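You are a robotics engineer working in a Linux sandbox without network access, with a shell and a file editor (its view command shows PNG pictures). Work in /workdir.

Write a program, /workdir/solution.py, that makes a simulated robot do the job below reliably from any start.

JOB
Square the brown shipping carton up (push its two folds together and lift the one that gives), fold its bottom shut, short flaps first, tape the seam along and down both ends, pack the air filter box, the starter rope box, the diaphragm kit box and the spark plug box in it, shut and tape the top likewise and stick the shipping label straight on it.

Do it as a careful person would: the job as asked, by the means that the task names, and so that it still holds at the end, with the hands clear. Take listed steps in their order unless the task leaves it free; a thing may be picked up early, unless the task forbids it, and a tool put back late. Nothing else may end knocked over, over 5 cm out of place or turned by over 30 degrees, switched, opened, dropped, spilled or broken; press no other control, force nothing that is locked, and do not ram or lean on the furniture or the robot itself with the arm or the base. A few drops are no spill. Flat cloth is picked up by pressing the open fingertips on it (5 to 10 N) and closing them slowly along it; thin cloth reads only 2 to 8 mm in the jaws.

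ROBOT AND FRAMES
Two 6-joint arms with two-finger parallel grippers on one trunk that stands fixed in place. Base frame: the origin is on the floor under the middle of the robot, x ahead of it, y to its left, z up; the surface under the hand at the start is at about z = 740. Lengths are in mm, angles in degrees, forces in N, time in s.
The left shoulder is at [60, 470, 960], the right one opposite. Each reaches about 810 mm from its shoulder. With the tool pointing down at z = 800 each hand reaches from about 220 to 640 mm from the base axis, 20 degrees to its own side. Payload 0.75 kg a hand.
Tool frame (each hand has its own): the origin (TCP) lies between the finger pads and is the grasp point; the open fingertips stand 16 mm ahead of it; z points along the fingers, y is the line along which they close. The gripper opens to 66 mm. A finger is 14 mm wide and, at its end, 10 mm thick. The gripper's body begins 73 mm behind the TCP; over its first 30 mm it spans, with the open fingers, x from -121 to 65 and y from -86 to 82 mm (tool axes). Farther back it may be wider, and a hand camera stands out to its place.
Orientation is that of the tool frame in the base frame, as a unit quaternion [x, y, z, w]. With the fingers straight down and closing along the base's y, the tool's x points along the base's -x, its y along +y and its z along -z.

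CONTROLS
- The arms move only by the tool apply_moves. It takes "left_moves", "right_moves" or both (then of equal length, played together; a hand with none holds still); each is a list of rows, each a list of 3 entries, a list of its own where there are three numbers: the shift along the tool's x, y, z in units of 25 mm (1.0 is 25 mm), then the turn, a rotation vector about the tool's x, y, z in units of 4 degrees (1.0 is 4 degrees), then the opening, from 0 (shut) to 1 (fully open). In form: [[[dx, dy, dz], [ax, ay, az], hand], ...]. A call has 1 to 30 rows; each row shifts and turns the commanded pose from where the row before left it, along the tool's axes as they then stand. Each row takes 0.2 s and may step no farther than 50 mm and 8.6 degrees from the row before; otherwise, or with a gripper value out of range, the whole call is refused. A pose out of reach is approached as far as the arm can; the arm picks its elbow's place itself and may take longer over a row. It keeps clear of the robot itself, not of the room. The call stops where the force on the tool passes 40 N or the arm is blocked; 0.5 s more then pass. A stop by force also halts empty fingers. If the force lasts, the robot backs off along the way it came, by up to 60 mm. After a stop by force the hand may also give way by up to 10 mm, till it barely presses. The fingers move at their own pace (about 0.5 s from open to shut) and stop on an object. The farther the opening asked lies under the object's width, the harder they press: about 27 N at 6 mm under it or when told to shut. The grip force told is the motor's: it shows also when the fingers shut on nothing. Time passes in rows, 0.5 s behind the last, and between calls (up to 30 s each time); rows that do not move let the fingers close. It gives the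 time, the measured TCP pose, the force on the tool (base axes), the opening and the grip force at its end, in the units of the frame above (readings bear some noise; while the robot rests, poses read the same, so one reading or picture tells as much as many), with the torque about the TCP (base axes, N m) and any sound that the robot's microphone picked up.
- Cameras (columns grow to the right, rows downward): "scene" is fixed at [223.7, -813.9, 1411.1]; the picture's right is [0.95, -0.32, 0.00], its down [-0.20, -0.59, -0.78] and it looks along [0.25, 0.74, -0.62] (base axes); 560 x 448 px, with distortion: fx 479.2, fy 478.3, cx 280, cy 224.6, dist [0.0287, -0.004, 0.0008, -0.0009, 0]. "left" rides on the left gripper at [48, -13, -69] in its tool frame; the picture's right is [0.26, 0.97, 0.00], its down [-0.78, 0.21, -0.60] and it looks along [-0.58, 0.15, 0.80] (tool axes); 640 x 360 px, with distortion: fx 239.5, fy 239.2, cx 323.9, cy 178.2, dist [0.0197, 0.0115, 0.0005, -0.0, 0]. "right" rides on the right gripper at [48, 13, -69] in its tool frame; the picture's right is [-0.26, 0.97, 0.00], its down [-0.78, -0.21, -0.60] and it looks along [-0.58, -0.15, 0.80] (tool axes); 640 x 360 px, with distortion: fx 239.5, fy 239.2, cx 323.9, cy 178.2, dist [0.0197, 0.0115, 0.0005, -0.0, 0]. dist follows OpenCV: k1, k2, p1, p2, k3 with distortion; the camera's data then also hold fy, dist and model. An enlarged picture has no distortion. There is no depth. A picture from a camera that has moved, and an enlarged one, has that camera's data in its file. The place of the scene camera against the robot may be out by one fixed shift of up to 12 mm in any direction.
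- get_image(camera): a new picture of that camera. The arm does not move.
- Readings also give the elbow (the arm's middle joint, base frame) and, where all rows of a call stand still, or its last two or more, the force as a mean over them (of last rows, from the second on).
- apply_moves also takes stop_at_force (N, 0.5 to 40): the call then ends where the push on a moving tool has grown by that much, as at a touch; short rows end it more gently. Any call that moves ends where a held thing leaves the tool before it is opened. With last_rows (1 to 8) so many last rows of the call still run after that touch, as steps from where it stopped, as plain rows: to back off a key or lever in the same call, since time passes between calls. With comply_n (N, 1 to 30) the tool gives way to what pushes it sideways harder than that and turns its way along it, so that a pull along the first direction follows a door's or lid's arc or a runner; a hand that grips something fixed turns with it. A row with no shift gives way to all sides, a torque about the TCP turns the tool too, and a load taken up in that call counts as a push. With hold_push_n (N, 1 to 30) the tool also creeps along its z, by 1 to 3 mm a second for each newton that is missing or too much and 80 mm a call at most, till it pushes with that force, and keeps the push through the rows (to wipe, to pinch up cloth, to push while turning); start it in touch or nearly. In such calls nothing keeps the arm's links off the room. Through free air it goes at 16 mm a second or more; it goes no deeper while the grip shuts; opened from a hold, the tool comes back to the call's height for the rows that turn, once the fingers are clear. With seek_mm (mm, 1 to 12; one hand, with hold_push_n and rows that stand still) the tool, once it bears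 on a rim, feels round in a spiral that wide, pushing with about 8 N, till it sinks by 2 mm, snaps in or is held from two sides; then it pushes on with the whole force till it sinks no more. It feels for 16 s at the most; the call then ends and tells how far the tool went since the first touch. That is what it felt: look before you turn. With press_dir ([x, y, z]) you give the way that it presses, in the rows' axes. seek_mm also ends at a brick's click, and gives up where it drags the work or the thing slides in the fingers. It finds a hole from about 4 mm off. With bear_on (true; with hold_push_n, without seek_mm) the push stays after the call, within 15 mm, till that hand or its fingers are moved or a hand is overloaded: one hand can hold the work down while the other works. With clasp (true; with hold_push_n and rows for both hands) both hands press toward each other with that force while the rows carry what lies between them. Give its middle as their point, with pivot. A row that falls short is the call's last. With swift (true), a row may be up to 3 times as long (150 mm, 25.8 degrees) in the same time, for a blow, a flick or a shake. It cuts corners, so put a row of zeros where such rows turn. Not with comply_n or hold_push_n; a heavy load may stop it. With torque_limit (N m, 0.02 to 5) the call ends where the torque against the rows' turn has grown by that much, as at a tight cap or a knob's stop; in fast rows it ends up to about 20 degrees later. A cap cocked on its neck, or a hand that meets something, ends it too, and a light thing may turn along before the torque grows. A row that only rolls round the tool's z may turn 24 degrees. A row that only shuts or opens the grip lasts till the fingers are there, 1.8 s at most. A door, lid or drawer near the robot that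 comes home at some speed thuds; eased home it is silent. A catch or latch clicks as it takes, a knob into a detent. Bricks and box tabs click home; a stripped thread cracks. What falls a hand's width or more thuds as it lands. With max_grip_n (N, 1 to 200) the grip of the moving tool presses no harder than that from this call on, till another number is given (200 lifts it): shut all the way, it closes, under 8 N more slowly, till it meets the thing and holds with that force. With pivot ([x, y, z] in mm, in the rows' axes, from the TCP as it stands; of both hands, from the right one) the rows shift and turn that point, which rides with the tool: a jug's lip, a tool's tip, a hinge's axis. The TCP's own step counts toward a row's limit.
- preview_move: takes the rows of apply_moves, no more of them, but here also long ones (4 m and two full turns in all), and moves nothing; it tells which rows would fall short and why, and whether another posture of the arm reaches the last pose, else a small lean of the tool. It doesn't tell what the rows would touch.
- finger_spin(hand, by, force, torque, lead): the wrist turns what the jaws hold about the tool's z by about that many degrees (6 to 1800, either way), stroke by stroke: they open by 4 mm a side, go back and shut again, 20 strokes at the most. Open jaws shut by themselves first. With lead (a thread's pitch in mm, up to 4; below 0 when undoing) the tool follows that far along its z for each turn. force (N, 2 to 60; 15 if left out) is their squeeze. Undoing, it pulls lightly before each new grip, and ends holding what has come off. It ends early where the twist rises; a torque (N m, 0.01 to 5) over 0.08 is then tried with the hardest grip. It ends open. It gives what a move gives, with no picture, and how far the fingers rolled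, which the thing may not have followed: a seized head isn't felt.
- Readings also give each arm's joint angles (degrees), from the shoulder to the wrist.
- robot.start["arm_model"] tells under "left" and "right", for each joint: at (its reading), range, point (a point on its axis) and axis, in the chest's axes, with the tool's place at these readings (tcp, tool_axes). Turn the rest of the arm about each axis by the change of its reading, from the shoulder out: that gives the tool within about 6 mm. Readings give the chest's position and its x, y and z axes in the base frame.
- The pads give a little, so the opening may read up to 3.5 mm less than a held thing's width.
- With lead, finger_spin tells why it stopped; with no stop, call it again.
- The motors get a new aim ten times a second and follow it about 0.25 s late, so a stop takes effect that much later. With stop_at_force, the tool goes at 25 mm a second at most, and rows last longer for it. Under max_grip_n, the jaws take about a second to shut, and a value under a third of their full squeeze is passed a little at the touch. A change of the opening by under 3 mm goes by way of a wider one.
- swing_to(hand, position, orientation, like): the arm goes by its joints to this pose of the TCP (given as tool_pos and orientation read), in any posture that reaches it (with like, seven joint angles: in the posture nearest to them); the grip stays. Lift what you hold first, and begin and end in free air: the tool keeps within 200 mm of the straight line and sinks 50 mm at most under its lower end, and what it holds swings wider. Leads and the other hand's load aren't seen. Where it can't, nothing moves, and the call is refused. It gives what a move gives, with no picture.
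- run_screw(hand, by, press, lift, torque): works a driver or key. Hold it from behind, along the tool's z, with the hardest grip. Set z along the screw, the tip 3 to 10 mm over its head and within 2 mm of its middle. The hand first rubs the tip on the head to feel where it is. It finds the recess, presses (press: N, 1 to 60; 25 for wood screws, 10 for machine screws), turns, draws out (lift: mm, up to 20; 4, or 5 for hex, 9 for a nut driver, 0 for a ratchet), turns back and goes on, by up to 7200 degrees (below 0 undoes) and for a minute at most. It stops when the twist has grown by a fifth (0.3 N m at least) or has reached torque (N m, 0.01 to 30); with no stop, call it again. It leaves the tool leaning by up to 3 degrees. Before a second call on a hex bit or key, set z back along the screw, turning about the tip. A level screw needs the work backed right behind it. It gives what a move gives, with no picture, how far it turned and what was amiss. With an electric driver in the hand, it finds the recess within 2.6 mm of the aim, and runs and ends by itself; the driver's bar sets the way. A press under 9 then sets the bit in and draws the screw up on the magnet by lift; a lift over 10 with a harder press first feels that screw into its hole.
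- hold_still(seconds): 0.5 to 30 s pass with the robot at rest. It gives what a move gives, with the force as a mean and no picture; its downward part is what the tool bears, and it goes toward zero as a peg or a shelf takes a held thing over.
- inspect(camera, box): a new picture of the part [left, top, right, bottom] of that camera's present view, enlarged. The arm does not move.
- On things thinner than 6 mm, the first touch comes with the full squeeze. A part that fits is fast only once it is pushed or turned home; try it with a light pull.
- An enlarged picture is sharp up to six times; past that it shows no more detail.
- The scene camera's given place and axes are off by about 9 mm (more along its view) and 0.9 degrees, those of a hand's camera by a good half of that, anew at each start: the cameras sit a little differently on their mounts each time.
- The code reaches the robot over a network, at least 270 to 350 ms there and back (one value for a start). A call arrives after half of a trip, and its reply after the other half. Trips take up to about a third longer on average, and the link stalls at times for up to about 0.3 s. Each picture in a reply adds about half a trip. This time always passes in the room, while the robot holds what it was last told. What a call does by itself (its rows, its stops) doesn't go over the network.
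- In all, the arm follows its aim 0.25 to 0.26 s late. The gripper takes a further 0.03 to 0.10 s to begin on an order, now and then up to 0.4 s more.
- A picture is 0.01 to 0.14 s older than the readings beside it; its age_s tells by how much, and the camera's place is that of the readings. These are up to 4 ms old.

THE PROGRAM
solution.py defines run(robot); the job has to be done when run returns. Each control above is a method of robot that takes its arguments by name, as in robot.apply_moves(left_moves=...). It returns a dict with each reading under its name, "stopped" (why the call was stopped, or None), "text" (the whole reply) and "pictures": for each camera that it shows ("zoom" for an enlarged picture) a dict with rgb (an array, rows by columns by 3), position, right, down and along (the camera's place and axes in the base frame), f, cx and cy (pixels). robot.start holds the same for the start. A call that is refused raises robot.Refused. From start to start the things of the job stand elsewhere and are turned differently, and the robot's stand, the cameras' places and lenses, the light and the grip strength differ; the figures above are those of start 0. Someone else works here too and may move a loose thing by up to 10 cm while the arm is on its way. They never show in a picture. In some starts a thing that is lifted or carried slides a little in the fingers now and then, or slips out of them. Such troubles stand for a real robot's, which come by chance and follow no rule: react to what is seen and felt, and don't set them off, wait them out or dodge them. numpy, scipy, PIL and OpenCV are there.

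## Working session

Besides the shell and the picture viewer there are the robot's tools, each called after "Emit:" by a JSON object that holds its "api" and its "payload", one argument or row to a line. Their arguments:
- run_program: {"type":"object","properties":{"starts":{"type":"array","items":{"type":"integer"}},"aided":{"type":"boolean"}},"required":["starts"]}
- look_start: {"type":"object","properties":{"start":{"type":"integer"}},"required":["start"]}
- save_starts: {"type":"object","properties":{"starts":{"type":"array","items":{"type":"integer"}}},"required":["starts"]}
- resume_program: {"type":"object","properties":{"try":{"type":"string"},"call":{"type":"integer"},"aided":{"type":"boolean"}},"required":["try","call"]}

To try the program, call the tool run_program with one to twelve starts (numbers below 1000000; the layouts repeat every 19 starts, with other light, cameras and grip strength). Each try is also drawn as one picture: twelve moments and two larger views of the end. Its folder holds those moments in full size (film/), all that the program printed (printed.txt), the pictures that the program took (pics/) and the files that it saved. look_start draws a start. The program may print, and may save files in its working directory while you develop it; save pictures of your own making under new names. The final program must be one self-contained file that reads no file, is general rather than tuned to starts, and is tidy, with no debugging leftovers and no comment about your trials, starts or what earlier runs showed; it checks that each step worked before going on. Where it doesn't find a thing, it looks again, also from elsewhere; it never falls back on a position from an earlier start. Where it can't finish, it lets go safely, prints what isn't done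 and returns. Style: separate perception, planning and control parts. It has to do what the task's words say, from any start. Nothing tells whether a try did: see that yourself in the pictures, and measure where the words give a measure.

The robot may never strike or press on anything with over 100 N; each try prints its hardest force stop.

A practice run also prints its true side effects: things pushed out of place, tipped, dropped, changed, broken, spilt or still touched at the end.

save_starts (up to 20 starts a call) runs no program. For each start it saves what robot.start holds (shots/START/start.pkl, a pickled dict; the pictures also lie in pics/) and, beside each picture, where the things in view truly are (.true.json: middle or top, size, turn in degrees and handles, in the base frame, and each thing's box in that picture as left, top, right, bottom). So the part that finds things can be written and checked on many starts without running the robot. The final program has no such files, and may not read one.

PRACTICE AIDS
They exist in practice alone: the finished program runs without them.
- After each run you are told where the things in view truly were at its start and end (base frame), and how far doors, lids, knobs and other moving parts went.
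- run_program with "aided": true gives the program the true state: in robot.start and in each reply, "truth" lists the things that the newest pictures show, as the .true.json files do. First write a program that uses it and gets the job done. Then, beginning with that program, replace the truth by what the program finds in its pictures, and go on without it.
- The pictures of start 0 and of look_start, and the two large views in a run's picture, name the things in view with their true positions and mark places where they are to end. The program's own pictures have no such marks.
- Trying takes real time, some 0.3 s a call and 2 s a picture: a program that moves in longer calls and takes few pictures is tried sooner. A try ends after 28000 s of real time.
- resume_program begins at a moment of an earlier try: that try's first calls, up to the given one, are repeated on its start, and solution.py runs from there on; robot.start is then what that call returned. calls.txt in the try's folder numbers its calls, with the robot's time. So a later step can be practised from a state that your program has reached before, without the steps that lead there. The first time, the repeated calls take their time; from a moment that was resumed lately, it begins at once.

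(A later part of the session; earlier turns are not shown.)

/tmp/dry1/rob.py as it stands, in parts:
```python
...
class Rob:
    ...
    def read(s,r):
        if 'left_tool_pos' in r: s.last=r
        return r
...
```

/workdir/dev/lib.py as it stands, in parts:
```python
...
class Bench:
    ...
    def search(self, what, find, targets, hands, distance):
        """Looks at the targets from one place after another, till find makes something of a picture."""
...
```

```bash
cd /workdir; sed -n 28,58p runs/068_start19/notes.txt | cut -c1-200; echo; sed -n 48,80p runs/068_start23/notes.txt | cut -c1-200; sed -n '/def slide_flat/,/# ---- Carry\|def carry/p' src/f_job.py; sed -n 196,286p src/e_plan.py
```

```text
[149 t305 c29] CK s3 call 149
[149 t305 c29] == 3 squaring the carton up
[151 t308 c30] see_flat  flat [ 392. -119.] -68 c 2 err [-4.  1.] -0.0 
[157 t324 c31] slide_flat  flat [ 394. -104.] -74 c 2 err [-6.  1.] -1.2 
[159 t327 c31] see_flat  flat [ 394. -104.] -74 c 2 err [-4.  1.] 0.1 
[167 t341 c31] press_folds    387.24815391255163
[168 t343 c31] FAIL in press_folds stopped in row 3 (left hand): the force on the tool passed its limit at 40 N (the readings are from after the stop); the commanded pose is now the measured one
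[168 t343 c31] FAIL in lift_fold stopped in row 3 (left hand): the force on the tool passed its limit at 40 N (the readings are from after the stop); the commanded pose is now the measured one
[175 t359 c32] recover  flat [395. -95.] -75 c 2 err [-5. -8.] 1.3 
[177 t362 c32] see_flat  flat [395. -95.] -75 c 2 err [-4.  1.] 0.1 
[185 t376 c33] press_folds    390.4114635878527
[186 t378 c33] FAIL in press_folds stopped in row 3 (left hand): the force on the tool passed its limit at 40 N (the readings are from after the stop); the commanded pose is now the measured one
[186 t378 c33] FAIL in lift_fold stopped in row 3 (left hand): the force on the tool passed its limit at 40 N (the readings are from after the stop); the commanded pose is now the measured one
[193 t394 c33] recover  flat [395. -85.] -76 c 2 err [-4. -9.] 1.3 
[195 t397 c33] see_flat  flat [395. -85.] -76 c 2 err [-4.  1.] 0.1 
[202 t410 c34] press_folds    390.0369519764684
[203 t412 c34] press_folds     371.7932951303834
[204 t415 c34] press_folds     364.81163775152766
[205 t415 c34] lift_fold  true K[ 411 -144  773] y-77 Z[56 13] c23 B[0 -0 0 0] T[0 -0 0 0] err [-3. -9. -4.] 0.7 
[206 t418 c34] press_folds     339.75453160408387
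[207 t422 c34] press_folds     191.79675840321667
[208 t424 c34] press_folds   189.69778642736094
[209 t427 c34] press_folds     237.8583189316595
[214 t442 c36] see_carton  true K[ 400 -101  817] y-76 Z[56 13] c77 B[0 -0 0 0] T[0 -0 0 0] err [-3.  2. -0.] -0.2 
[220 t458 c37] press_folds    262.0174700207563
[221 t462 c37] press_folds     187.87090879863857
[222 t463 c37] press_folds   190.72504794565864
[223 t464 c37] press_folds   191.00329327662763
[224 t468 c37] press_folds     236.91643539164562
[229 t482 c39] see_carton  true K[398 -91 819] y-77 Z[56 13] c88 B[0 -0 0 0] T[0 -0 0 0] err [-2.  1. -0.] 0.4 
[230 t485 c39] CK s4 call 230

[182 t381 c38] press_folds     371.70238385851997
[182 t381 c38] FAIL in lift_fold the carton's fold does not lift
[189 t396 c39] recover  flat [ 362. -112.] -84 c 2 err [38. 53.] -10.8 
[191 t399 c39] see_flat  flat [ 362. -112.] -84 c 2 err [ 6. -1.] 0.5 
[198 t418 c42] slide_flat  flat [370. -86.] -92 c 2 err [-1.  4.] -5.3 
[200 t421 c42] see_flat  flat [370. -86.] -92 c 2 err [ 6. -1.] 0.5 
[208 t434 c43] press_folds    384.93990764294824
[209 t436 c43] FAIL in press_folds stopped in row 3 (left hand): the force on the tool passed its limit at 40 N (the readings are from after the stop); the commanded pose is now the measured one
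[209 t436 c43] FAIL in lift_fold stopped in row 3 (left hand): the force on the tool passed its limit at 40 N (the readings are from after the stop); the commanded pose is now the measured one
[216 t451 c43] recover  flat [373. -82.] -93 c 2 err [ 2. -5.] 1.0 
[218 t454 c44] see_flat  flat [373. -82.] -93 c 2 err [ 6. -1.] 0.5 
[225 t467 c44] press_folds    389.17504807660595
[226 t469 c44] press_folds     374.30874122636504
[227 t472 c44] press_folds     367.01974553633556
[228 t472 c44] lift_fold  true K[ 372 -146  772] y-93 Z[57 -3] c22 B[0 0 0 0] T[0 0 0 0] err [ 4. -7. -3.] 0.9 
[229 t475 c44] press_folds     338.7715717688049
[230 t480 c45] press_folds     193.81325297012086
[231 t481 c45] press_folds   189.33296699966579
[232 t485 c45] press_folds     237.63331163233292
[237 t498 c47] see_carton  true K[ 373 -103  817] y-93 Z[57 -3] c75 B[0 0 0 0] T[0 0 0 0] err [ 7.  1. -1.] 0.5 
[243 t514 c47] press_folds    261.50176837546394
[244 t517 c47] press_folds     187.70072397223518
[245 t518 c47] press_folds   188.1644321582338
[246 t522 c47] press_folds     234.1535023702078
[251 t536 c49] see_carton  true K[374 -97 819] y-94 Z[57 -4] c85 B[0 0 0 0] T[0 0 0 0] err [ 7.  0. -0.] 0.2 
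[259 t556 c51] press_folds    251.6937730835999
[260 t558 c51] press_folds     187.7603242774046
[261 t560 c51] press_folds   188.51830645726486
[262 t560 c51] press_folds   189.42582562872093
[263 t562 c51] press_folds   190.14519302033082
[264 t565 c51] press_folds     234.21452015470678
[269 t579 c53] see_carton  true K[375 -97 819] y-95 Z[57 -5] c90 B[0 0 0 0] T[0 0 0 0] err [ 6.  0. -0.] 0.4 
[270 t582 c53] CK s4 call 270
    def slide_flat(self, place):
        """Both open hands press on the flat carton and slide it to that place."""
        rig, press = self.rig, -SLIDE_FORCE * UP
        holds = {hand: plan_sliding(rig.arms[hand], (self.flat, place), self.space("flat")) for hand in HANDS}
        starts, ends = ({hand: flat @ holds[hand] for hand in HANDS} for flat in (self.flat, place))
        for hand in HANDS:
            self.go(hand, starts[hand].shifted(45 * UP), BRACE_OPENING)
        rig.settle(*HANDS)
        pull = 0.4 * SLIDE_FORCE * unit(place.pos - self.flat.pos + 1e-6 * UP)
        rig.move(**{hand: [starts[hand], (starts[hand], press), (starts[hand], press + pull), (ends[hand], press + pull), ends[hand],
                           ends[hand].shifted(45 * UP)] for hand in HANDS}, step=8, turn=2)
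        self.flat = place

    def place_flat(self):
        """Gets the flat carton to where there is room to raise it."""
        for tries_left in (2, 1, 0):
            self.see_flat()
            space = self.space("flat")
            if self.flat.pos[0] > 355 and raising_room(self.rig.arms, self.flat, space) > (10 if tries_left == 2 else 4):
                return
            place = plan_raising(self.rig.arms, self.flat, space)
            if place is None or not tries_left:
                raise Failure("there is no room to raise the carton")
            self.slide_flat(place)

    def press_folds(self, front, *stages, step=20.0, lean=26.0):
        """Moves both hands on the lying carton. A stage is its corner angle, the force between the
        folds, the downward force of the left and of the right hand, and how far both stand back."""
        stations = {"left": [], "right": []}
        for corner, squeeze, left_down, right_down, back in stages:
            across = squeeze * front.rot @ unit((HALF_LENGTH + HALF_WIDTH * cosd(corner), 0, HALF_WIDTH * sind(corner)))
            stations["left"].append((front @ bracing(corner, back), across * (1, 1, 0) - left_down * UP))
            stations["right"].append((front @ raising(corner, back, lean), -across - right_down * UP))
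        self.rig.left.contact = LOWER_TIP if stages[0][0] <= 55 else UPPER_TIP
        self.rig.move(**stations, step=step)
        return np.linalg.norm(self.rig.left.touch - self.rig.right.touch)

    def reach_folds(self, front, corner, back):
        self.go("left", (front @ bracing(corner, back)).shifted(50 * UP), BRACE_OPENING)
        self.go("right", (front @ raising(corner, back)).shifted(50 * UP), 0)
        self.rig.settle(*HANDS)

    def lift_fold(self):
        """Pushes the two folds together and lifts the right one till the carton has begun to open."""
        front = self.flat
        self.reach_folds(front, 0, 6)
        if any(gone_from(self.rig.look(hand), [front @ FLAT_FACE]) for hand in HANDS):
            raise Failure("the flat carton is no longer where it was")
        for lean, force in ((26, 18), (32, 20), (22, 22)):
            self.press_folds(front, (0, 0, 0, 0, 6), (0, 0, 4, 3, 6), lean=lean, step=12)
            span = self.press_folds(front, (0, force / 2, 5, 3, 0), (0, force, 5, 2, 0), (0, force, 5, 2, 0), lean=lean)
            change = self.press_folds(front, (0, force, 5, 0, 0), (12, force, 5, 0, 0), (16, 14, 5, 0, 0), (20, 14, 5, 0, 0), lean=lean, step=7) - span
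            if -18 < change < -4.5:
                self.flat, self.carton = None, Carton.lying(front, 20)
                return
            self.press_folds(front, (20, 4, 4, 0, 0), (2, 4, 4, 0, 0), (0, 0, 0, 0, 6), lean=lean, step=7)
        raise Failure("the carton's fold does not lift")

    def bend_past_square(self):
        """With both hands on the carton, raises it so far past square that it springs back to square."""
        def stage(corner):
            return (corner, np.interp(corner, (20, 32, 44, 56, 100, 135), (12, 8, 5, 4, 5, 7)), np.interp(corner, (20, 32, 44, 56), (5, 4, 2, 0)),
                    np.interp(corner, (105, 120, 135), (0, 4, 8)), 0)

        front, first, last, reached = self.carton.front, self.carton.corner, self.overbend - 10, 0
        for _, part in itertools.groupby(np.linspace(first, last, int(last - first) // 4 + 1)[1:], key=lambda corner: corner <= 55):
            self.press_folds(front, *map(stage, part))
        for _ in range(5):
            before, reached = reached, corner_past_square(self.rig.right.touch[2] - TABLE)
            if reached > self.overbend - 1 or reached < before + 0.5:
                break
            last += np.clip(0.8 * (self.overbend - reached), 2, 4)
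            self.press_folds(front, stage(last))
        self.carton = Carton.lying(front, 86)
        self.press_folds(front, *[(corner, 0, 0, stage(corner)[3] / 2, 0) for corner in np.linspace(last, 95, 14)])
        self.rig.move(left=[front @ bracing(95, 15)], right=[front @ raising(95, 45)], step=3)
        self.rig.left.contact = TIP * UP
        self.see_carton(shear=15)

    def square_up(self):
        if self.carton:
            self.guesses = [Carton.lying(self.carton.front, corner) for corner in (2, 20, 40, 60, 86)]
            self.see_carton(shear=15)
            if self.carton.corner < 10:
                self.flat, self.carton = self.carton.front, None
        if self.flat:
            self.place_flat()
            self.lift_fold()
            self.bend_past_square()
        for _ in range(3):
            front, corner = self.carton.front, self.carton.corner
            if corner >= SQUARE:
                return
            self.overbend = MOST_OVERBEND
            self.reach_folds(front, corner, 20)
            self.press_folds(front, (corner, 0, 0, 0, 20), (corner, 0, 0, 0, 0), step=8)
            self.bend_past_square()
        if self.carton.corner < SQUARE - 5:
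            raise Failure("the carton springs back")

    # ---- Carrying the carton ----
# Planning: raising the flat carton. Poses are in its axes.
# ======================================================================================

BRACE_OPENING, FOLD_LANE = 45.0, -15.0
OVERBEND, MOST_OVERBEND, SQUARE = 131, 135, 85
LOWER_TIP, UPPER_TIP = vec(0, BRACE_OPENING / 2, TIP), vec(0, -BRACE_OPENING / 2 - 6, TIP)
FLAT_BLOCK = Pose((FLAT_MIDDLE, 0, FLAT_TOP / 2)), vec(FLAT_RIGHT - FLAT_MIDDLE, FLAT_HALF_WIDTH, FLAT_TOP / 2)
FLAT_FACE = corners(vec(FLAT_RIGHT - FLAT_MIDDLE - 4, FLAT_HALF_WIDTH - 4, 0))[::2] + (FLAT_MIDDLE, 0, 10)


def flat_level(x):
    return np.interp(x, (FLAT_LEFT, 40), (2 * CARD, FLAT_TOP))


def sliding(hand, y):
    """The open hand presses on its end of the flat carton, so far off its middle."""
    x = -65 if hand == "left" else 205
    return tip_at(vec(x, y, flat_level(x) + 1), leaning(SIDE[hand] * X, 25, -SIDE[hand] * X))


def plan_sliding(arm, flats, space):
    """The hold nearest to the middle with which the hand has room on the flat carton at all these places."""
    def room(hold):
        track = [arm.solve((flat @ hold).shifted(height * UP), UPRIGHT_WRIST) for flat in flats for height in (0, 45)]
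        return min(-500 if q is None else space.clearance(arm, q, BRACE_OPENING, table=False) for q in track)

    return max((sliding(arm.hand, y) for y in (0, 22, -22, 44, 66, 88)), key=lambda hold: min(room(hold), 20))


def on_end_wall(side, corner, radius, off):
    """A point so far up the left (-1) or right (1) wall, and so far outside it."""
    return vec(side * (HALF_LENGTH + off * sind(corner)) + radius * cosd(corner), FOLD_LANE,
               CARD + radius * sind(corner) - side * off * cosd(corner))


def bracing(corner, back=0.0):
    """The open left hand stops the left fold with its lower finger, and later the left wall with the upper."""
    axes = leaning(X, np.interp(corner, (0, 16, 55, 120), (22, 26, 55, 60)), -Y)
    if corner <= 55:
        return Pose((-112 - back, FOLD_LANE, np.interp(corner, (16, 55), (3, 8))), axes) @ Pose(-LOWER_TIP)
    radius, slack = np.interp(corner, (55, 115, 125, 135, 146), (58, 62, 69, 82, 108)), np.interp(corner, (124, 146), (0, 9))
    return Pose(on_end_wall(-1, corner, radius, CARD + slack + back), axes) @ Pose(-UPPER_TIP)


def raising(corner, back=0.0, lean=26.0):
    """The shut right hand pushes on the right fold and lifts it."""
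    point = on_end_wall(1, corner, np.interp(corner, (20, 50), (152, 138)), np.interp(corner, (0, 20, 50, 90, 120), (2, 4, 7, 5.5, 4.5)))
    return tip_at(point + back * X, leaning(-X, np.interp(corner, (16, 70), (lean, 70)), X))


def corner_past_square(height):
    """The corner angle past square at which the raising hand's fingertips are so high over the table."""
    angles = np.arange(160.0, 99.0, -5.0)
    return np.interp(height, [(raising(angle) @ (TIP * UP))[2] for angle in angles], angles)


def raising_room(arms, flat, space):
    """The least room that the carton and the arms have when it is raised there; below 0 if it cannot be."""
    cartons = [Carton.lying(flat, corner) for corner in (0, 10, 20, 30, 45, 90)]
    room = space.off(np.concatenate([carton.rim() for carton in cartons])).min()
    corners_passed = (0, 16, 32, 48, 64, 80, 96, 112, OVERBEND)
    for hand, pose, opening in (("right", raising, 0), ("left", bracing, BRACE_OPENING)):
        if room < 0:
            break
        path = [flat @ pose(0, 15)] + [flat @ pose(corner) for corner in corners_passed]
        track = arms[hand].trace(line(path[0], *path, step=60, turn=12), arms[hand].solve(path[0], UPRIGHT_WRIST, -90), room=6)
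        if track is None or min(q[ELBOW] for q in track) < 45:
            return -1.0
        room = min(room, 2 * track_room(track), *(space.clearance(arms[hand], q, opening, table=False) for q in track))
    return room


def plan_raising(arms, flat, space):
    """The place nearest to the flat carton's own where there is room to raise it, or the one with the most."""
    shifts = itertools.product(range(-120, 151, 15), range(-120, 181, 15), range(-49, 50, 7))
    shifts = [(dx, dy, turn) for dx, dy, turn in shifts if 365 <= flat.pos[0] + dx <= 470 and -110 <= flat.pos[1] + dy <= 150
              and (turn == 0 or abs(flat.yaw + turn + 92) < 18)]
    best, most, rim = None, 5.0, Carton.lying(Pose(), 0).rim()
    for dx, dy, turn in sorted(shifts, key=lambda shift: np.linalg.norm(np.multiply(shift, (1, 1, 4))))[:500]:
        place = on_table(flat.pos[0] + dx, flat.pos[1] + dy, flat.yaw + turn)
        passes = all(space.lets_pass(flat @ rim, flat.toward(place, part) @ rim, 4) for part in (0.25, 0.5, 0.75))
        room = raising_room(arms, place, space) if passes else -1
        if room > (12 if dx == dy == turn == 0 else 20):
            return place
        if room > most:
            best, most = place, room
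    return best


# ======================================================================================
# Planning: carrying the carton between both hands
```

```bash
cd /workdir; cat > tools/lg.py <<'E'
import re,sys
d,a,b=sys.argv[1],int(sys.argv[2]),int(sys.argv[3]); hands=sys.argv[4] if len(sys.argv)>4 else 'LR'
L=open(f'/workdir/runs/{d}/log.txt').read().splitlines()
for i,l in enumerate(L):
    m=re.match(r'#(\d+) (\w+) .*?rows=(\[.*?\]) t=(\S+) L(\[.*?\]) F(\[.*?\]) w(\S+) R(\[.*?\]) F(\[.*?\]) w(\S+) stop=(.*) q\[(.*?)\]',l)
    if m and a<=int(m.group(1))<=b:
        f=lambda s:' '.join(f'{v:.0f}' for v in eval(s)); q=m.group(12).split(', ')
        h=re.search(r'heard: ([a-z, ]*)',L[i+1]) if i+1<len(L) and L[i+1].startswith('  ') else None
        o=f"{m.group(1)} {'' if m.group(2)=='apply_moves' else m.group(2)}{eval(m.group(3))[:1]}"
        if 'L' in hands: o+=f" L({f(m.group(5))}) F({f(m.group(6))}) w{m.group(7)} q({' '.join(q[:6])})"
        if 'R' in hands: o+=f" R({f(m.group(8))}) F({f(m.group(9))}) w{m.group(10)} q({' '.join(q[6:])})"
        print(o,'' if m.group(11)=='None' else '!'+m.group(11)[11:58],'<'+h.group(1)+'>' if h else '')
E
python3 tools/lg.py 068_start19 160 205
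```

```text
160 [14] L(356 -14 833) F(4 -5 -3) w44.9 q(56 37 84 15 37 66) R(314 -255 1016) F(4 2 0) w65.9 q(40 -8 108 0 75 -17)  
161 [9] L(355 -14 833) F(3 -6 -3) w44.9 q(56 37 84 15 37 66) R(459 -378 816) F(-4 1 1) w0.0 q(1 28 104 31 56 -125)  
162 [1] L(354 -12 827) F(-1 0 1) w44.9 q(56 37 84 15 37 65) R(459 -372 811) F(-4 -0 1) w0.0 q(2 29 104 31 56 -126)  
163 [1] L(354 -10 825) F(-1 -0 1) w44.9 q(55 37 84 15 37 65) R(456 -374 807) F(-2 -0 1) w0.0 q(2 29 104 31 56 -125)  
164 [1] L(354 -10 825) F(0 0 2) w44.9 q(55 37 84 15 37 65) R(457 -374 810) F(6 0 -3) w0.0 q(2 29 104 31 56 -125)  
167 [6] L(354 -8 773) F(-1 2 11) w45.0 q(55 43 85 18 31 62) R(460 -374 758) F(-5 1 5) w0.0 q(2 36 104 34 50 -130)  
168 [3] L(356 -16 776) F(-1 2 -3) w57.9 q(55 44 83 17 32 63) R(457 -364 760) F(2 -3 -1) w0.0 q(3 36 105 35 50 -129) !row 3 (left hand): the force on the tool passed 
169 [2] L(358 -14 778) F(-2 3 2) w65.7 q(55 43 83 17 32 64) R(458 -367 760) F(0 -1 -0) w0.0 q(2 36 105 35 50 -129)  
170 [8] L(351 -8 854) F(1 -1 -2) w66.1 q(55 34 84 15 40 66) R(458 -367 760) F(0 -0 -0) w0.0 q(2 36 105 35 50 -129)  
171 [2] L(352 -8 855) F(1 -3 -3) w66.1 q(55 34 84 15 40 66) R(458 -363 761) F(6 -0 -3) w7.7 q(3 35 105 35 49 -129)  
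172 [8] L(352 -9 856) F(2 -3 -3) w66.1 q(55 34 84 15 40 66) R(460 -369 836) F(0 1 -4) w7.7 q(2 26 104 31 59 -123)  
173 [16] L(343 474 1047) F(5 -1 2) w66.1 q(-5 -15 109 5 85 -4) R(460 -369 837) F(0 0 -3) w7.7 q(2 25 104 31 59 -123)  
174 [16] L(342 474 1047) F(3 1 -1) w66.1 q(-5 -15 109 5 85 -4) R(343 -478 1043) F(5 -1 2) w7.7 q(-3 -16 110 1 84 -4)  
176 [8] L(342 474 1047) F(4 0 1) w66.1 q(-5 -15 109 5 85 -4) R(318 -254 1016) F(-3 -2 -2) w66.0 q(40 -7 107 0 74 -17)  
178 [16] L(356 -2 834) F(-3 3 2) w45.0 q(54 35 86 16 36 62) R(319 -253 1017) F(-2 -2 -1) w66.0 q(40 -7 107 0 74 -17)  
179 [9] L(357 -3 834) F(-1 2 1) w45.0 q(54 35 86 16 36 62) R(457 -367 814) F(-5 -0 1) w0.0 q(2 27 106 32 54 -124)  
180 [1] L(359 1 830) F(-2 3 2) w45.0 q(54 36 86 16 36 62) R(454 -364 810) F(-5 1 1) w0.0 q(3 28 105 32 55 -124)  
181 [1] L(358 -0 828) F(-1 2 2) w45.0 q(54 36 86 16 36 62) R(453 -364 808) F(2 1 2) w0.0 q(3 28 106 32 55 -124)  
182 [1] L(356 0 825) F(-2 3 2) w45.0 q(54 36 86 17 36 62) R(452 -367 808) F(-3 -0 1) w0.0 q(2 28 106 32 55 -124)  
185 [6] L(354 4 773) F(-1 3 15) w45.3 q(54 42 87 18 30 60) R(454 -367 758) F(-5 -0 2) w0.0 q(2 35 105 34 49 -129)  
186 [3] L(357 -3 777) F(2 -2 3) w62.9 q(54 42 86 19 31 60) R(450 -356 759) F(0 -0 0) w0.0 q(4 35 106 36 49 -128) !row 3 (left hand): the force on the tool passed 
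187 [2] L(357 -3 777) F(-3 4 3) w65.6 q(54 42 86 18 31 61) R(450 -356 759) F(1 -0 -1) w0.0 q(4 35 106 36 49 -128)  
188 [8] L(354 4 850) F(-1 -1 -3) w66.0 q(54 33 86 15 40 64) R(450 -356 759) F(1 0 0) w0.0 q(4 35 106 36 49 -128)  
189 [2] L(355 4 850) F(0 -1 -3) w66.0 q(54 33 86 15 40 64) R(450 -355 759) F(3 0 -3) w7.9 q(4 35 106 36 49 -128)  
190 [8] L(355 4 851) F(0 -1 -4) w66.0 q(54 33 86 15 40 64) R(452 -362 833) F(-1 0 -4) w7.9 q(3 25 105 32 58 -122)  
191 [16] L(343 474 1045) F(5 0 2) w66.0 q(-4 -16 110 5 84 -4) R(452 -362 834) F(0 0 -3) w7.9 q(3 25 105 32 58 -122)  
192 [16] L(341 474 1045) F(4 1 -1) w66.0 q(-4 -16 110 5 84 -4) R(343 -477 1045) F(5 -0 1) w7.9 q(-2 -16 110 1 84 -4)  
194 [8] L(341 474 1044) F(3 0 1) w66.0 q(-4 -16 110 5 84 -4) R(318 -243 1015) F(-4 -3 -2) w65.7 q(41 -6 106 0 75 -17)  
196 [16] L(358 8 834) F(-4 5 2) w44.8 q(54 34 88 17 36 60) R(319 -243 1016) F(-2 -1 -1) w65.7 q(41 -6 106 0 75 -17)  
197 [9] L(359 6 835) F(-4 5 0) w44.8 q(53 34 88 18 36 59) R(450 -358 816) F(-1 0 1) w0.0 q(4 26 107 32 54 -122)  
198 [1] L(360 12 829) F(-1 -1 2) w44.8 q(53 35 88 18 36 59) R(450 -356 812) F(1 0 1) w0.0 q(4 27 107 33 53 -123)  
199 [1] L(359 12 824) F(-1 -0 2) w44.8 q(53 35 88 18 36 58) R(448 -357 808) F(1 -0 1) w0.0 q(4 27 108 33 53 -123)  
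202 [6] L(362 16 773) F(-1 3 13) w45.0 q(53 41 90 21 30 55) R(447 -358 757) F(-7 -0 5) w0.0 q(4 34 108 36 47 -128)  
203 [3] L(363 10 774) F(-10 26 12) w48.3 q(53 41 88 21 31 56) R(446 -346 761) F(10 -18 -2) w0.0 q(5 34 108 37 47 -127)  
204 [10] L(366 15 777) F(-2 13 6) w47.3 q(52 39 95 35 21 41) R(443 -336 812) F(3 -11 0) w0.0 q(5 28 108 38 54 -125)  
```

```bash
cd /workdir; python3 - <<'E'
import re,glob
import numpy as np
for d in sorted(glob.glob('runs/06[0-8]_start*')):
    try: L=open(d+'/log.txt').read().splitlines()
    except: continue
    R=[]
    for l in L:
        m=re.match(r'#(\d+) (\w+) .*?rows=(\[.*?\]) t=(\S+) L(\[.*?\]) F(\[.*?\]) w(\S+) R(\[.*?\]) F(\[.*?\]) w(\S+) stop=(\S+)',l)
        if m: R.append((int(m.group(1)),eval(m.group(3)),*[np.array(eval(m.group(k))) for k in (5,6,7,8,9,10)],m.group(11)))
    for a,b,c in zip(R,R[1:],R[2:]):
        if b[1]==[3,3] and a[1][:1] in([5],[6],[7]) and a[2][2]<790 and a[7]<1 and abs(a[4]-45)<2:
            print(d[5:],b[0],'down z',a[2][2].round(),'Fz',a[3][2].round(),a[6][2].round(),'| L',b[3].round(),'|F|',np.linalg.norm(b[3]).round(),'w',b[4],'R',b[6].round(),'' if b[8]=='None' else 'STOP','| then',c[3].round(),c[4], 'gap',np.linalg.norm(b[2]-b[5]).round(), np.linalg.norm(c[2]-c[5]).round())
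E
sed -n 40,49p runs/068_start23/notes.txt | cut -c1-200; python3 tools/lg.py 068_start23 170 184
```

```text
060_start13 165 down z 768.0 Fz 13.0 11.0 | L [-9. 26. 11.] |F| 30.0 w 49.4 R [ -5. -22.   3.]  | then [ 3. 17.  4.] 48.1 gap 361.0 355.0
061_start1 159 down z 767.0 Fz 8.0 5.0 | L [-6. 26. 10.] |F| 28.0 w 47.8 R [ -6. -21.   3.]  | then [ 6. 12. -1.] 46.8 gap 369.0 360.0
061_start13 190 down z 768.0 Fz 13.0 14.0 | L [-7. 27. 11.] |F| 30.0 w 49.0 R [ -7. -23.   4.]  | then [ 3. 14.  3.] 48.0 gap 360.0 356.0
061_start14 140 down z 768.0 Fz 7.0 10.0 | L [-7. 27. 14.] |F| 31.0 w 47.7 R [ -4. -20.   3.]  | then [-7. 22. 20.] 46.7 gap 363.0 357.0
063_start19 150 down z 773.0 Fz 10.0 8.0 | L [-13.  29.  12.] |F| 34.0 w 48.1 R [ 10. -20.  -3.]  | then [-3. 14.  5.] 47.6 gap 367.0 361.0
063_start21 140 down z 762.0 Fz 8.0 6.0 | L [-4. 30. 14.] |F| 33.0 w 47.8 R [ -9. -21.   3.]  | then [11. 10. -0.] 46.7 gap 352.0 352.0
063_start23 168 down z 763.0 Fz 9.0 11.0 | L [-1. 22.  7.] |F| 23.0 w 47.0 R [ -5. -19.   2.]  | then [ 4. 16.  4.] 46.9 gap 361.0 356.0
063_start24 168 down z 767.0 Fz 8.0 6.0 | L [-4. 25.  9.] |F| 27.0 w 47.8 R [ -8. -20.   4.]  | then [ 8. 15. 10.] 46.4 gap 367.0 363.0
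063_start26 154 down z 768.0 Fz 7.0 4.0 | L [-6. 26.  6.] |F| 27.0 w 47.9 R [ -3. -21.   2.]  | then [ 0. 15.  4.] 47.5 gap 369.0 362.0
063_start36 155 down z 767.0 Fz 12.0 4.0 | L [-6. 26.  9.] |F| 28.0 w 47.7 R [ -1. -23.   2.]  | then [ 1. 13.  5.] 47.3 gap 364.0 360.0
067_start21 154 down z 762.0 Fz 7.0 10.0 | L [-3. 28. 12.] |F| 31.0 w 47.6 R [-10. -19.   4.]  | then [10. 10.  1.] 46.7 gap 351.0 352.0
067_start22 158 down z 767.0 Fz 10.0 1.0 | L [-3. 25. 13.] |F| 28.0 w 47.5 R [ -7. -19.   5.]  | then [ 1. 18. 16.] 46.4 gap 362.0 361.0
067_start28 226 down z 765.0 Fz 9.0 10.0 | L [ 1. 23.  9.] |F| 24.0 w 47.6 R [ -7. -18.   3.]  | then [10. 12.  1.] 46.8 gap 364.0 359.0
068_start19 168 down z 773.0 Fz 11.0 5.0 | L [-1.  2. -3.] |F| 4.0 w 57.9 R [ 2. -3. -1.] STOP | then [-2.  3.  2.] 65.7 gap 363.0 367.0
068_start19 186 down z 773.0 Fz 15.0 2.0 | L [ 2. -2.  3.] |F| 4.0 w 62.9 R [ 0. -0.  0.] STOP | then [-3.  4.  3.] 65.6 gap 365.0 365.0
068_start19 203 down z 773.0 Fz 13.0 5.0 | L [-10.  26.  12.] |F| 30.0 w 48.3 R [ 10. -18.  -2.]  | then [-2. 13.  6.] 47.3 gap 366.0 361.0
068_start22 164 down z 768.0 Fz 10.0 6.0 | L [-1. 24. 10.] |F| 26.0 w 47.4 R [ -6. -18.   3.]  | then [ 7. 11. -0.] 46.9 gap 360.0 358.0
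068_start23 172 down z 763.0 Fz 15.0 2.0 | L [-6. 26. 12.] |F| 30.0 w 47.7 R [ -4. -14.   7.]  | then [ 5. -5. -3.] 44.9 gap 352.0 308.0
068_start23 209 down z 763.0 Fz 14.0 1.0 | L [ 3. -1.  0.] |F| 4.0 w 48.5 R [-1. -1.  1.] STOP | then [ 1. -0.  6.] 56.7 gap 361.0 361.0
068_start23 226 down z 763.0 Fz 16.0 3.0 | L [-7. 31. 16.] |F| 36.0 w 47.9 R [ -5. -18.   2.]  | then [ 2. 15.  4.] 46.5 gap 360.0 355.0
[174 t364 c38] press_folds     371.58622046593
[175 t365 c38] press_folds    371.0041025336076
[176 t367 c38] press_folds     306.0299746500212
[177 t370 c38] press_folds     316.1882961548151
[178 t372 c38] press_folds     371.7318335910531
[179 t374 c38] press_folds    376.4372381091571
[180 t375 c38] press_folds     299.3122769121797
[181 t378 c38] press_folds     317.64599575947915
[182 t381 c38] press_folds     371.70238385851997
[182 t381 c38] FAIL in lift_fold the carton's fold does not lift
171 [6] L(385 40 763) F(-2 3 15) w44.7 q(47 45 82 24 42 21) R(359 -326 763) F(-1 -0 2) w0.1 q(10 23 132 60 32 -127)  
172 [3] L(387 36 764) F(-6 26 12) w47.7 q(47 45 81 23 43 23) R(359 -315 765) F(-4 -14 7) w0.1 q(11 23 132 61 32 -125)  
173 [10] L(354 10 768) F(5 -5 -3) w44.9 q(49 44 86 38 38 8) R(350 -293 818) F(4 1 -3) w0.1 q(13 14 132 56 39 -117)  
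174 [10] L(386 42 764) F(5 -6 -4) w44.9 q(47 45 82 24 42 21) R(355 -315 769) F(-1 6 14) w0.1 q(11 22 133 61 33 -127)  
175 [2] L(384 41 763) F(5 -6 -0) w44.8 q(47 44 83 23 42 21) R(357 -316 770) F(-0 5 17) w0.1 q(7 24 133 69 38 -138)  
176 [3] L(345 -1 766) F(-4 8 1) w45.6 q(53 46 80 25 42 23) R(354 -297 771) F(-2 -4 5) w0.1 q(11 24 133 72 37 -138)  
177 [10] L(355 10 769) F(5 -5 -4) w45.2 q(49 44 86 38 38 8) R(351 -294 818) F(3 1 -4) w0.1 q(10 16 134 65 42 -128)  
178 [10] L(386 42 764) F(5 -6 -4) w45.2 q(47 44 83 23 42 21) R(358 -315 770) F(-2 7 16) w0.1 q(8 24 133 70 37 -139)  
179 [3] L(386 43 763) F(-2 4 13) w45.2 q(47 44 83 23 42 21) R(358 -318 768) F(-2 3 7) w0.1 q(13 21 132 52 30 -116)  
180 [3] L(342 -4 767) F(-4 9 0) w45.2 q(53 46 80 26 42 22) R(354 -292 770) F(-2 -4 6) w0.1 q(18 22 130 54 30 -115)  
181 [10] L(354 10 769) F(5 -6 -4) w44.6 q(50 44 86 38 38 9) R(350 -294 816) F(3 1 -3) w0.1 q(16 14 131 49 37 -109)  
182 [10] L(387 44 763) F(4 -5 -4) w44.6 q(47 44 83 24 42 21) R(357 -313 769) F(-0 6 17) w0.1 q(14 22 132 53 30 -117)  
183 [2] L(386 42 765) F(-2 2 9) w52.9 q(47 44 83 23 42 20) R(357 -313 769) F(1 7 15) w0.1 q(14 22 132 54 30 -117)  
184 [8] L(389 48 839) F(-1 -0 -3) w52.7 q(46 36 82 20 50 26) R(357 -313 769) F(1 7 17) w0.1 q(14 22 132 54 30 -117)  
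```

```bash
cd /workdir; sed -n 520,616p src/e_plan.py; sed -n '/^class Job/,/def slide_flat/p' src/f_job.py; grep -n "drag\|FAIL" runs/068_start28/notes.txt | cut -c1-170 | head -30
```

```text
# Planning: the boxes
# ======================================================================================

GRIP_DEPTH, GRIP_SHIFT, FLOOR = 15.0, 10.0, CARD / 2 - SHORT_HINGE
UPRIGHT, ANY_LEAN = (0,), (0, -10, -20, -30)
PILE_END = dict(zip(BOXES, (1, -1, -1, 1)))
WORK_ZONE = Pose((355, 30, TABLE)), vec(200, 235, 100)
BRACING_LANE = Pose((-210, FOLD_LANE, 0)), vec(105, 40, 100)


def box_opening(half):
    return min(FULL_OPENING, 2 * half[1] + 26)


def box_grips(arm, box, space, leans=UPRIGHT):
    """The grips across a box (its pose and half sizes) that the arm has, in the box's axes, each with its posture over it.

    A grip leans along the box, and an upright one is shifted toward the hand's back.
    """
    pose, half = box
    for lean, turned in itertools.product(leans, (0, 180)):
        grip = tip_at(rot_z(turned) @ vec(GRIP_SHIFT * sind(90 + 3 * lean), 0, half[2] - GRIP_DEPTH), rot_z(turned) @ rot_y(lean) @ POINTING_DOWN)
        path = [(pose @ grip).advanced(by) for by in (-75, -35, 0)] + [(pose @ grip).shifted(55 * UP)]
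        start = arm.solve(path[0], UPRIGHT_WRIST, 6)
        track = start is not None and arm.trace(path, start, room=6)
        if track and min(q[ELBOW] for q in track) > 38 and track_room(track) > 12:
            if min(space.clearance(arm, q, box_opening(half), table=False) for q in track) > 1:
                yield grip, track[0]


def packing_blocks():
    """The carton as it will stand for packing."""
    flaps = {(wall, BOTTOM): 90.0 for wall in WALLS} | {(wall, TOP): -35.0 for wall in ("front", "back")}
    return Carton.resting(*PACKING_SPOT, 0, flaps).panels().values()


def plan_parking(arm, half, grip, table, free, space, later):
    """The nearest pose on the free cells where the arm can put the box that it holds so, and later take it upright."""
    places = table.PLACES[free & grown(free, -1)]
    places = places[(np.linalg.norm(places - shoulder(arm.hand), axis=1) < 620) & (places[:, 0] > 275)]
    for place in sorted(places, key=lambda place: place[0] + 0.7 * place[1]):
        for yaw in (90, -90, 0, 180, 45, -45, 135, -135):
            pose = on_table(*place[:2], yaw, TABLE + half[2])
            if table.all_in(free, footprint(pose, half)) and space.off(footprint(pose, half)).min() > 26:
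                track = [arm.solve((pose @ grip).shifted(height * UP), UPRIGHT_WRIST, 8) for height in (0, 60)]
                if all(q is not None and q[WRIST] > 12 and space.clearance(arm, q, box_opening(half), table=False) > 5 for q in track):
                    if any(q[ELBOW] > 48 for _, q in box_grips(arm, (pose, half), later)):
                        return pose
    return None


def dragging(hand, point, lean):
    """The shut hand reaches out and has its fingertips on that point."""
    way = unit((point - shoulder(hand)) * (1, 1, 0))
    return tip_at(point, leaning(way, lean, -way))


def plan_drag(arms, box, space):
    """How a fingertip can draw a far box toward the left arm: the hand, and its first and last pose; or None.

    It presses behind the top's middle, so that the box does not tip.
    """
    pose, half = box
    top, rim = pose.pos + half[2] * UP, footprint(Pose(pose.pos * (1, 1, 0) + UP * (TABLE + 4), pose.rot), half)

    def reaches(hand, tool):
        stations = [arms[hand].solve(tool.shifted(height * UP), UPRIGHT_WRIST, 3) for height in (0, 40)]
        return all(q is not None and q[ELBOW] > 34 and q[WRIST] > 10 and space.clearance(arms[hand], q, 0) > 3 for q in stations)

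    def touching(hand, shift):
        return next((tool for tool in (dragging(hand, top + shift, lean) for lean in (25, 33, 40, 45, 49, 53)) if reaches(hand, tool)), None)

    def remoteness(shift):
        return max(np.linalg.norm((top + shift - shoulder("left"))[:2]), 520) + 0.15 * np.linalg.norm(shift)

    for hand in HANDS:
        found = []
        for way in (rot_z(turn) @ X for turn in range(70, 211, 10)):
            behind = -way * min(1.1 * half[2], *((half[:2] - 9) / (np.abs(way @ pose.rot[:, :2]) + 1e-6)))
            start = touching(hand, behind)
            for shift in np.outer(range(15, 241, 15), way) if start else ():
                end = (top + shift)[1] < 330 and space.lets_pass(rim, rim + shift, 8) and touching(hand, behind + shift)
                if not end or not reaches(hand, start.toward(end, 0.5)):
                    break
                found.append((remoteness(shift), start, end))
        score, start, end = min(found, key=lambda entry: entry[0], default=(np.inf, None, None))
        if score < remoteness(np.zeros(3)) - 10:
            return hand, start, end
    return None


def packing_pose(half, end, level):
    """The tool's pose, in the standing carton's axes, when it lets go of a box over that end's pile."""
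    return tip_at(vec(36 * end, 0, max(level + 2 * half[2] - GRIP_DEPTH + 1, LONG_HINGE - 76)), axes_from(-UP, x=end * X))


# ======================================================================================
class Job(Bench):
    """The steps of the job. Each begins by looking, so that it can be tried again after a mishap."""

    def __init__(self, rig):
        super().__init__(rig)
        self.gun_home = self.gun_in_hand = self.box_in_hand = self.label_roll = None
        self.overbend = OVERBEND
        self.piles = {1: FLOOR, -1: FLOOR}

    def holds(self, hand, width):
        return -4.5 < self.rig.arms[hand].width - width < 3

    # ---- Boxes ----

    def take_box(self, name, choose):
        """Lifts a box with the left hand, by the grip that choose gives for it as it lies. False if it has none."""
        rig, arm = self.rig, self.rig.left
        if self.box_in_hand:
            self.put_box_down()
        for _ in range(4):
            chosen = choose(self.boxes[name])
            if chosen is None:
                return False
            grip, posture = chosen
            self.go("left", posture, FULL_OPENING)
            rig.settle("left")
            self.see_box(name, rig.look("left"))
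            pose, half = self.boxes[name]
            if max(np.divide(arm.goal.gap((pose @ grip).advanced(-75)), (15, 12))) < 1:
                break
        else:
            raise Failure(f"the {name} is not where the hand comes for it")
        rig.move(left=[(pose @ grip).advanced(-30)], openings={"left": box_opening(half)})
        rig.settle("left")
        rig.move(left=[pose @ grip], step=10)
        rig.grip("left", 0)
        if not self.holds("left", 2 * half[1]):
            raise Failure(f"the {name} was missed")
        del self.boxes[name]
        self.box_in_hand, arm.load = (name, half, grip), grip.inv() @ corners(half)
        rig.move(left=[(pose @ grip).shifted(55 * UP)])
        return True

    def let_box_go(self, opening):
        if not self.holds("left", 2 * self.box_in_hand[1][1]):
            raise Failure(f"the {self.box_in_hand[0]} has slipped")
        self.rig.grip("left", opening)
        self.box_in_hand, self.rig.left.load = None, ()

    def put_box_down(self, keep_free=()):
        """Puts the held box on bare table, outside those blocks."""
        rig, (name, half, grip) = self.rig, self.box_in_hand
        areas = [grown(self.bare, -inset) & ~self.table.covered_by([*keep_free, WORK_ZONE], margin)
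                 for inset, margin in ((3, 12), (2, -20), (1, -40))] + [grown(self.bare, -1)]
        later = Space([*self.blocks("flat", "carton"), *packing_blocks()])
        pose = next(filter(None, (plan_parking(rig.left, half, grip, self.table, free, self.space(), later) for free in areas)), None)
        if pose is None:
            raise Failure(f"there is no room to put the {name} down")
        self.go("left", (pose @ grip).shifted(55 * UP))
        rig.move(left=[(pose @ grip).shifted(12 * UP)])
        rig.settle("left")
        rig.move(left=[pose @ grip], step=5)
        self.let_box_go(box_opening(half))
        self.boxes[name] = pose, half
        rig.move(left=[(pose @ grip).shifted(55 * UP)])

    def drag_box(self, name):
        """Draws a box that is too far for a grip toward the left arm, with a fingertip on its top."""
        rig = self.rig
        self.see_box(name)
        pose, half = self.boxes[name]
        hand, start, end = planned(plan_drag(rig.arms, self.boxes[name], self.space(name)), f"get at the {name}")
        shift = end @ (TIP * UP) - start @ (TIP * UP)
        self.rest(*(other for other in HANDS if other != hand))
        self.go(hand, start.shifted(40 * UP), 0)
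        rig.move(**{hand: [start.shifted(10 * UP)]})
        rig.settle(hand)
        press, pull = -DRAG_FORCE * UP, 0.4 * DRAG_FORCE * unit(shift)
        rig.move(**{hand: [start, (start, press), (start, press + pull / 2), (end, press + pull), end, end.shifted(40 * UP)]},
                 step=8, partly=True)
        self.boxes[name] = pose.shifted(shift / 2), half
        self.tumbled.add(name)
        self.rest("right")
        self.see_box(name)

    def park_box(self, name, keep_free=()):
        """Puts a box where it is out of the way and the left hand can take it upright."""
        def choose(box):
            return next(box_grips(self.rig.left, box, self.space(name, "flat"), ANY_LEAN), None)

        for _ in range(6):
            if self.take_box(name, choose):
                return self.put_box_down(keep_free)
            self.drag_box(name)
        raise Failure(f"the {name} stays out of reach")

    def clear_boxes(self):
        """Moves the boxes that lie in the carton's way, or too far to be packed from there; the nearest first."""
        place = plan_raising(self.rig.arms, self.flat, self.space("flat", *BOXES)) or self.flat
        keep_free = [(place @ BRACING_LANE[0], BRACING_LANE[1])] + [(pose @ FLAT_BLOCK[0], FLAT_BLOCK[1] + 12) for pose in (self.flat, place)]
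        zones = Space([(pose, half + (0, 0, 100)) for pose, half in [*keep_free, WORK_ZONE]])
        names = sorted(self.boxes, key=lambda name: np.linalg.norm(self.boxes[name][0].pos - shoulder("left")))
        far = [name for name in names if not any(box_grips(self.rig.left, self.boxes[name], self.space(name)))]
        for name in names:
            pose, half = self.boxes[name]
            hinders = any(pose.gap(self.boxes[other][0])[0] < 220 for other in far if names.index(other) >= names.index(name))
            if hinders or zones.off(footprint(pose, half)).min() < 2:
                self.park_box(name, keep_free)

    def pack(self, name):
        rig, arm = self.rig, self.rig.left
        if name in self.tumbled and self.is_packed(name):
            self.boxes.pop(name, None)
            return
        self.see_carton(("right",))
        at, end = self.carton.standing, PILE_END[name]

        def over(half):
            drop = at @ packing_pose(half, end, self.piles[end])
            return Pose((*drop.pos[:2], at.pos[2] + 150 + half[2]), drop.rot)

        def choose(box):
            there = arm.solve(over(box[1]), UPRIGHT_WRIST, room=-90)
            return min(box_grips(arm, box, self.space(name)), key=lambda pair: np.abs(pair[1] - there).sum(), default=None)

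        if not self.take_box(name, choose):
            self.park_box(name)
            if not self.take_box(name, choose):
                raise Failure(f"the {name} cannot be taken upright")
        half = self.box_in_hand[1]
        if self.piles[end] + 2 * half[2] > SHORT_HINGE - CARD:
            end = -end
        drop = at @ packing_pose(half, end, self.piles[end])
        self.go("left", over(half))
        self.expect_carton("right")
        rig.move(left=[drop.shifted(45 * UP)])
        rig.settle("left")
        rig.move(left=[drop], step=10)
        self.let_box_go(FULL_OPENING)
        self.piles[end] += 2 * half[2] + 2
        rig.move(left=[over(half).shifted(-15 * UP)])
        if not (box_in_carton(rig.look("left"), name, self.carton) or self.is_packed(name)):
            self.lose_box(name, half)
            raise Failure(f"the {name} is not in the carton")

    def is_packed(self, name):
        view = self.look_at("left", self.carton.pose.pos, 300, 80)
        return bool(view) and box_in_carton(view, name, self.carton)

    def lose_box(self, name, half):
        """Notes that a box has fallen from the left hand, so that it is looked for under it."""
        self.boxes[name] = on_table(*self.rig.left.pose.pos[:2], z=TABLE + half[2]), half
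        self.tumbled.add(name)
        self.box_in_hand, self.rig.left.load = None, ()

    # ---- Squaring up ----

    def slide_flat(self, place):
17:[101 t240 c32] drag_box spa sta[640 -85]-3(1,0,-0) spa[532 281]99(-1,1,0) air[300 320]90(0,-2,0) dia[390 320]90(0,1,1) gun 2,1,1 label 1,-2,1
24:[129 t305 c36] drag_box sta sta[634 -10]1(0,0,-0) air[300 320]90(0,-2,0) dia[390 320]90(0,1,1) spa[310 410]0(-1,1,1) gun 2,1,1 label 1,-2,1
28:[141 t340 c39] drag_box sta sta[635  -9]1(1,1,-0) air[300 320]90(0,-2,0) dia[390 320]90(0,1,1) spa[310 410]0(-1,1,1) gun 2,1,1 label 1,-2,1
32:[152 t374 c42] drag_box sta sta[635  -9]1(1,1,-0) air[300 320]90(0,-2,0) dia[390 320]90(0,1,1) spa[310 410]0(-1,1,1) gun 2,1,1 label 1,-2,1
36:[164 t408 c44] drag_box sta sta[635  -9]1(0,0,-1) air[300 320]90(0,-2,0) dia[390 320]90(0,1,1) spa[310 410]0(-1,1,1) gun 2,1,1 label 1,-2,1
40:[174 t439 c47] drag_box sta sta[635  -9]1(0,0,-1) air[300 320]90(0,-2,0) dia[390 320]90(0,1,1) spa[310 410]0(-1,1,1) gun 2,1,1 label 1,-2,1
44:[186 t473 c50] drag_box sta sta[635  -9]1(-0,0,-1) air[300 320]90(0,-2,0) dia[390 320]90(0,1,1) spa[310 410]0(-1,1,1) gun 2,1,1 label 1,-2,1
49:[202 t522 c55] drag_box sta sta[635  -9]1(0,1,-1) air[300 320]90(0,-2,0) dia[390 320]90(0,1,1) spa[310 410]0(-1,1,1) gun 2,1,1 label 1,-2,1
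53:[213 t555 c58] drag_box sta sta[636  -9]1(1,-0,-1) air[300 320]90(0,-2,0) dia[390 320]90(0,1,1) spa[310 410]0(-1,1,1) gun 2,1,1 label 1,-2,1
57:[224 t588 c61] drag_box sta sta[636  -9]1(1,0,-1) air[300 320]90(0,-2,0) dia[390 320]90(0,1,1) spa[310 410]0(-1,1,1) gun 2,1,1 label 1,-2,1
61:[236 t622 c63] drag_box sta sta[637 -10]2(0,1,-0) air[300 320]90(0,-2,0) dia[390 320]90(0,1,1) spa[310 410]0(-1,1,1) gun 2,1,1 label 1,-2,1
65:[248 t656 c66] drag_box sta sta[637 -11]1(0,0,-1) air[300 320]90(0,-2,0) dia[390 320]90(0,1,1) spa[310 410]0(-1,1,1) gun 2,1,1 label 1,-2,1
69:[260 t690 c69] drag_box sta sta[638 -12]1(0,0,-1) air[300 320]90(0,-2,0) dia[390 320]90(0,1,1) spa[310 410]0(-1,1,1) gun 2,1,1 label 1,-2,1
74:[275 t735 c74] drag_box sta sta[638 -12]1(0,0,-1) air[300 320]90(0,-2,0) dia[390 320]90(0,1,1) spa[310 410]0(-1,1,1) gun 2,1,1 label 1,-2,1
78:[287 t769 c76] drag_box sta sta[638 -12]1(0,0,-1) air[300 320]90(0,-2,0) dia[390 320]90(0,1,1) spa[310 410]0(-1,1,1) gun 2,1,1 label 1,-2,1
82:[299 t802 c78] drag_box sta sta[638 -12]1(0,0,-1) air[300 320]90(0,-2,0) dia[390 320]90(0,1,1) spa[310 410]0(-1,1,1) gun 2,1,1 label 1,-2,1
86:[311 t836 c80] drag_box sta sta[637 -11]1(0,1,-1) air[300 320]90(0,-2,0) dia[390 320]90(0,1,1) spa[310 410]0(-1,1,1) gun 2,1,1 label 1,-2,1
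90:[323 t869 c83] drag_box sta sta[638 -11]1(-0,-0,-1) air[300 320]90(0,-2,0) dia[390 320]90(0,1,1) spa[310 410]0(-1,1,1) gun 2,1,1 label 1,-2,1
94:[335 t903 c85] drag_box sta sta[638 -11]1(0,0,-1) air[300 320]90(0,-2,0) dia[390 320]90(0,1,1) spa[310 410]0(-1,1,1) gun 2,1,1 label 1,-2,1
```

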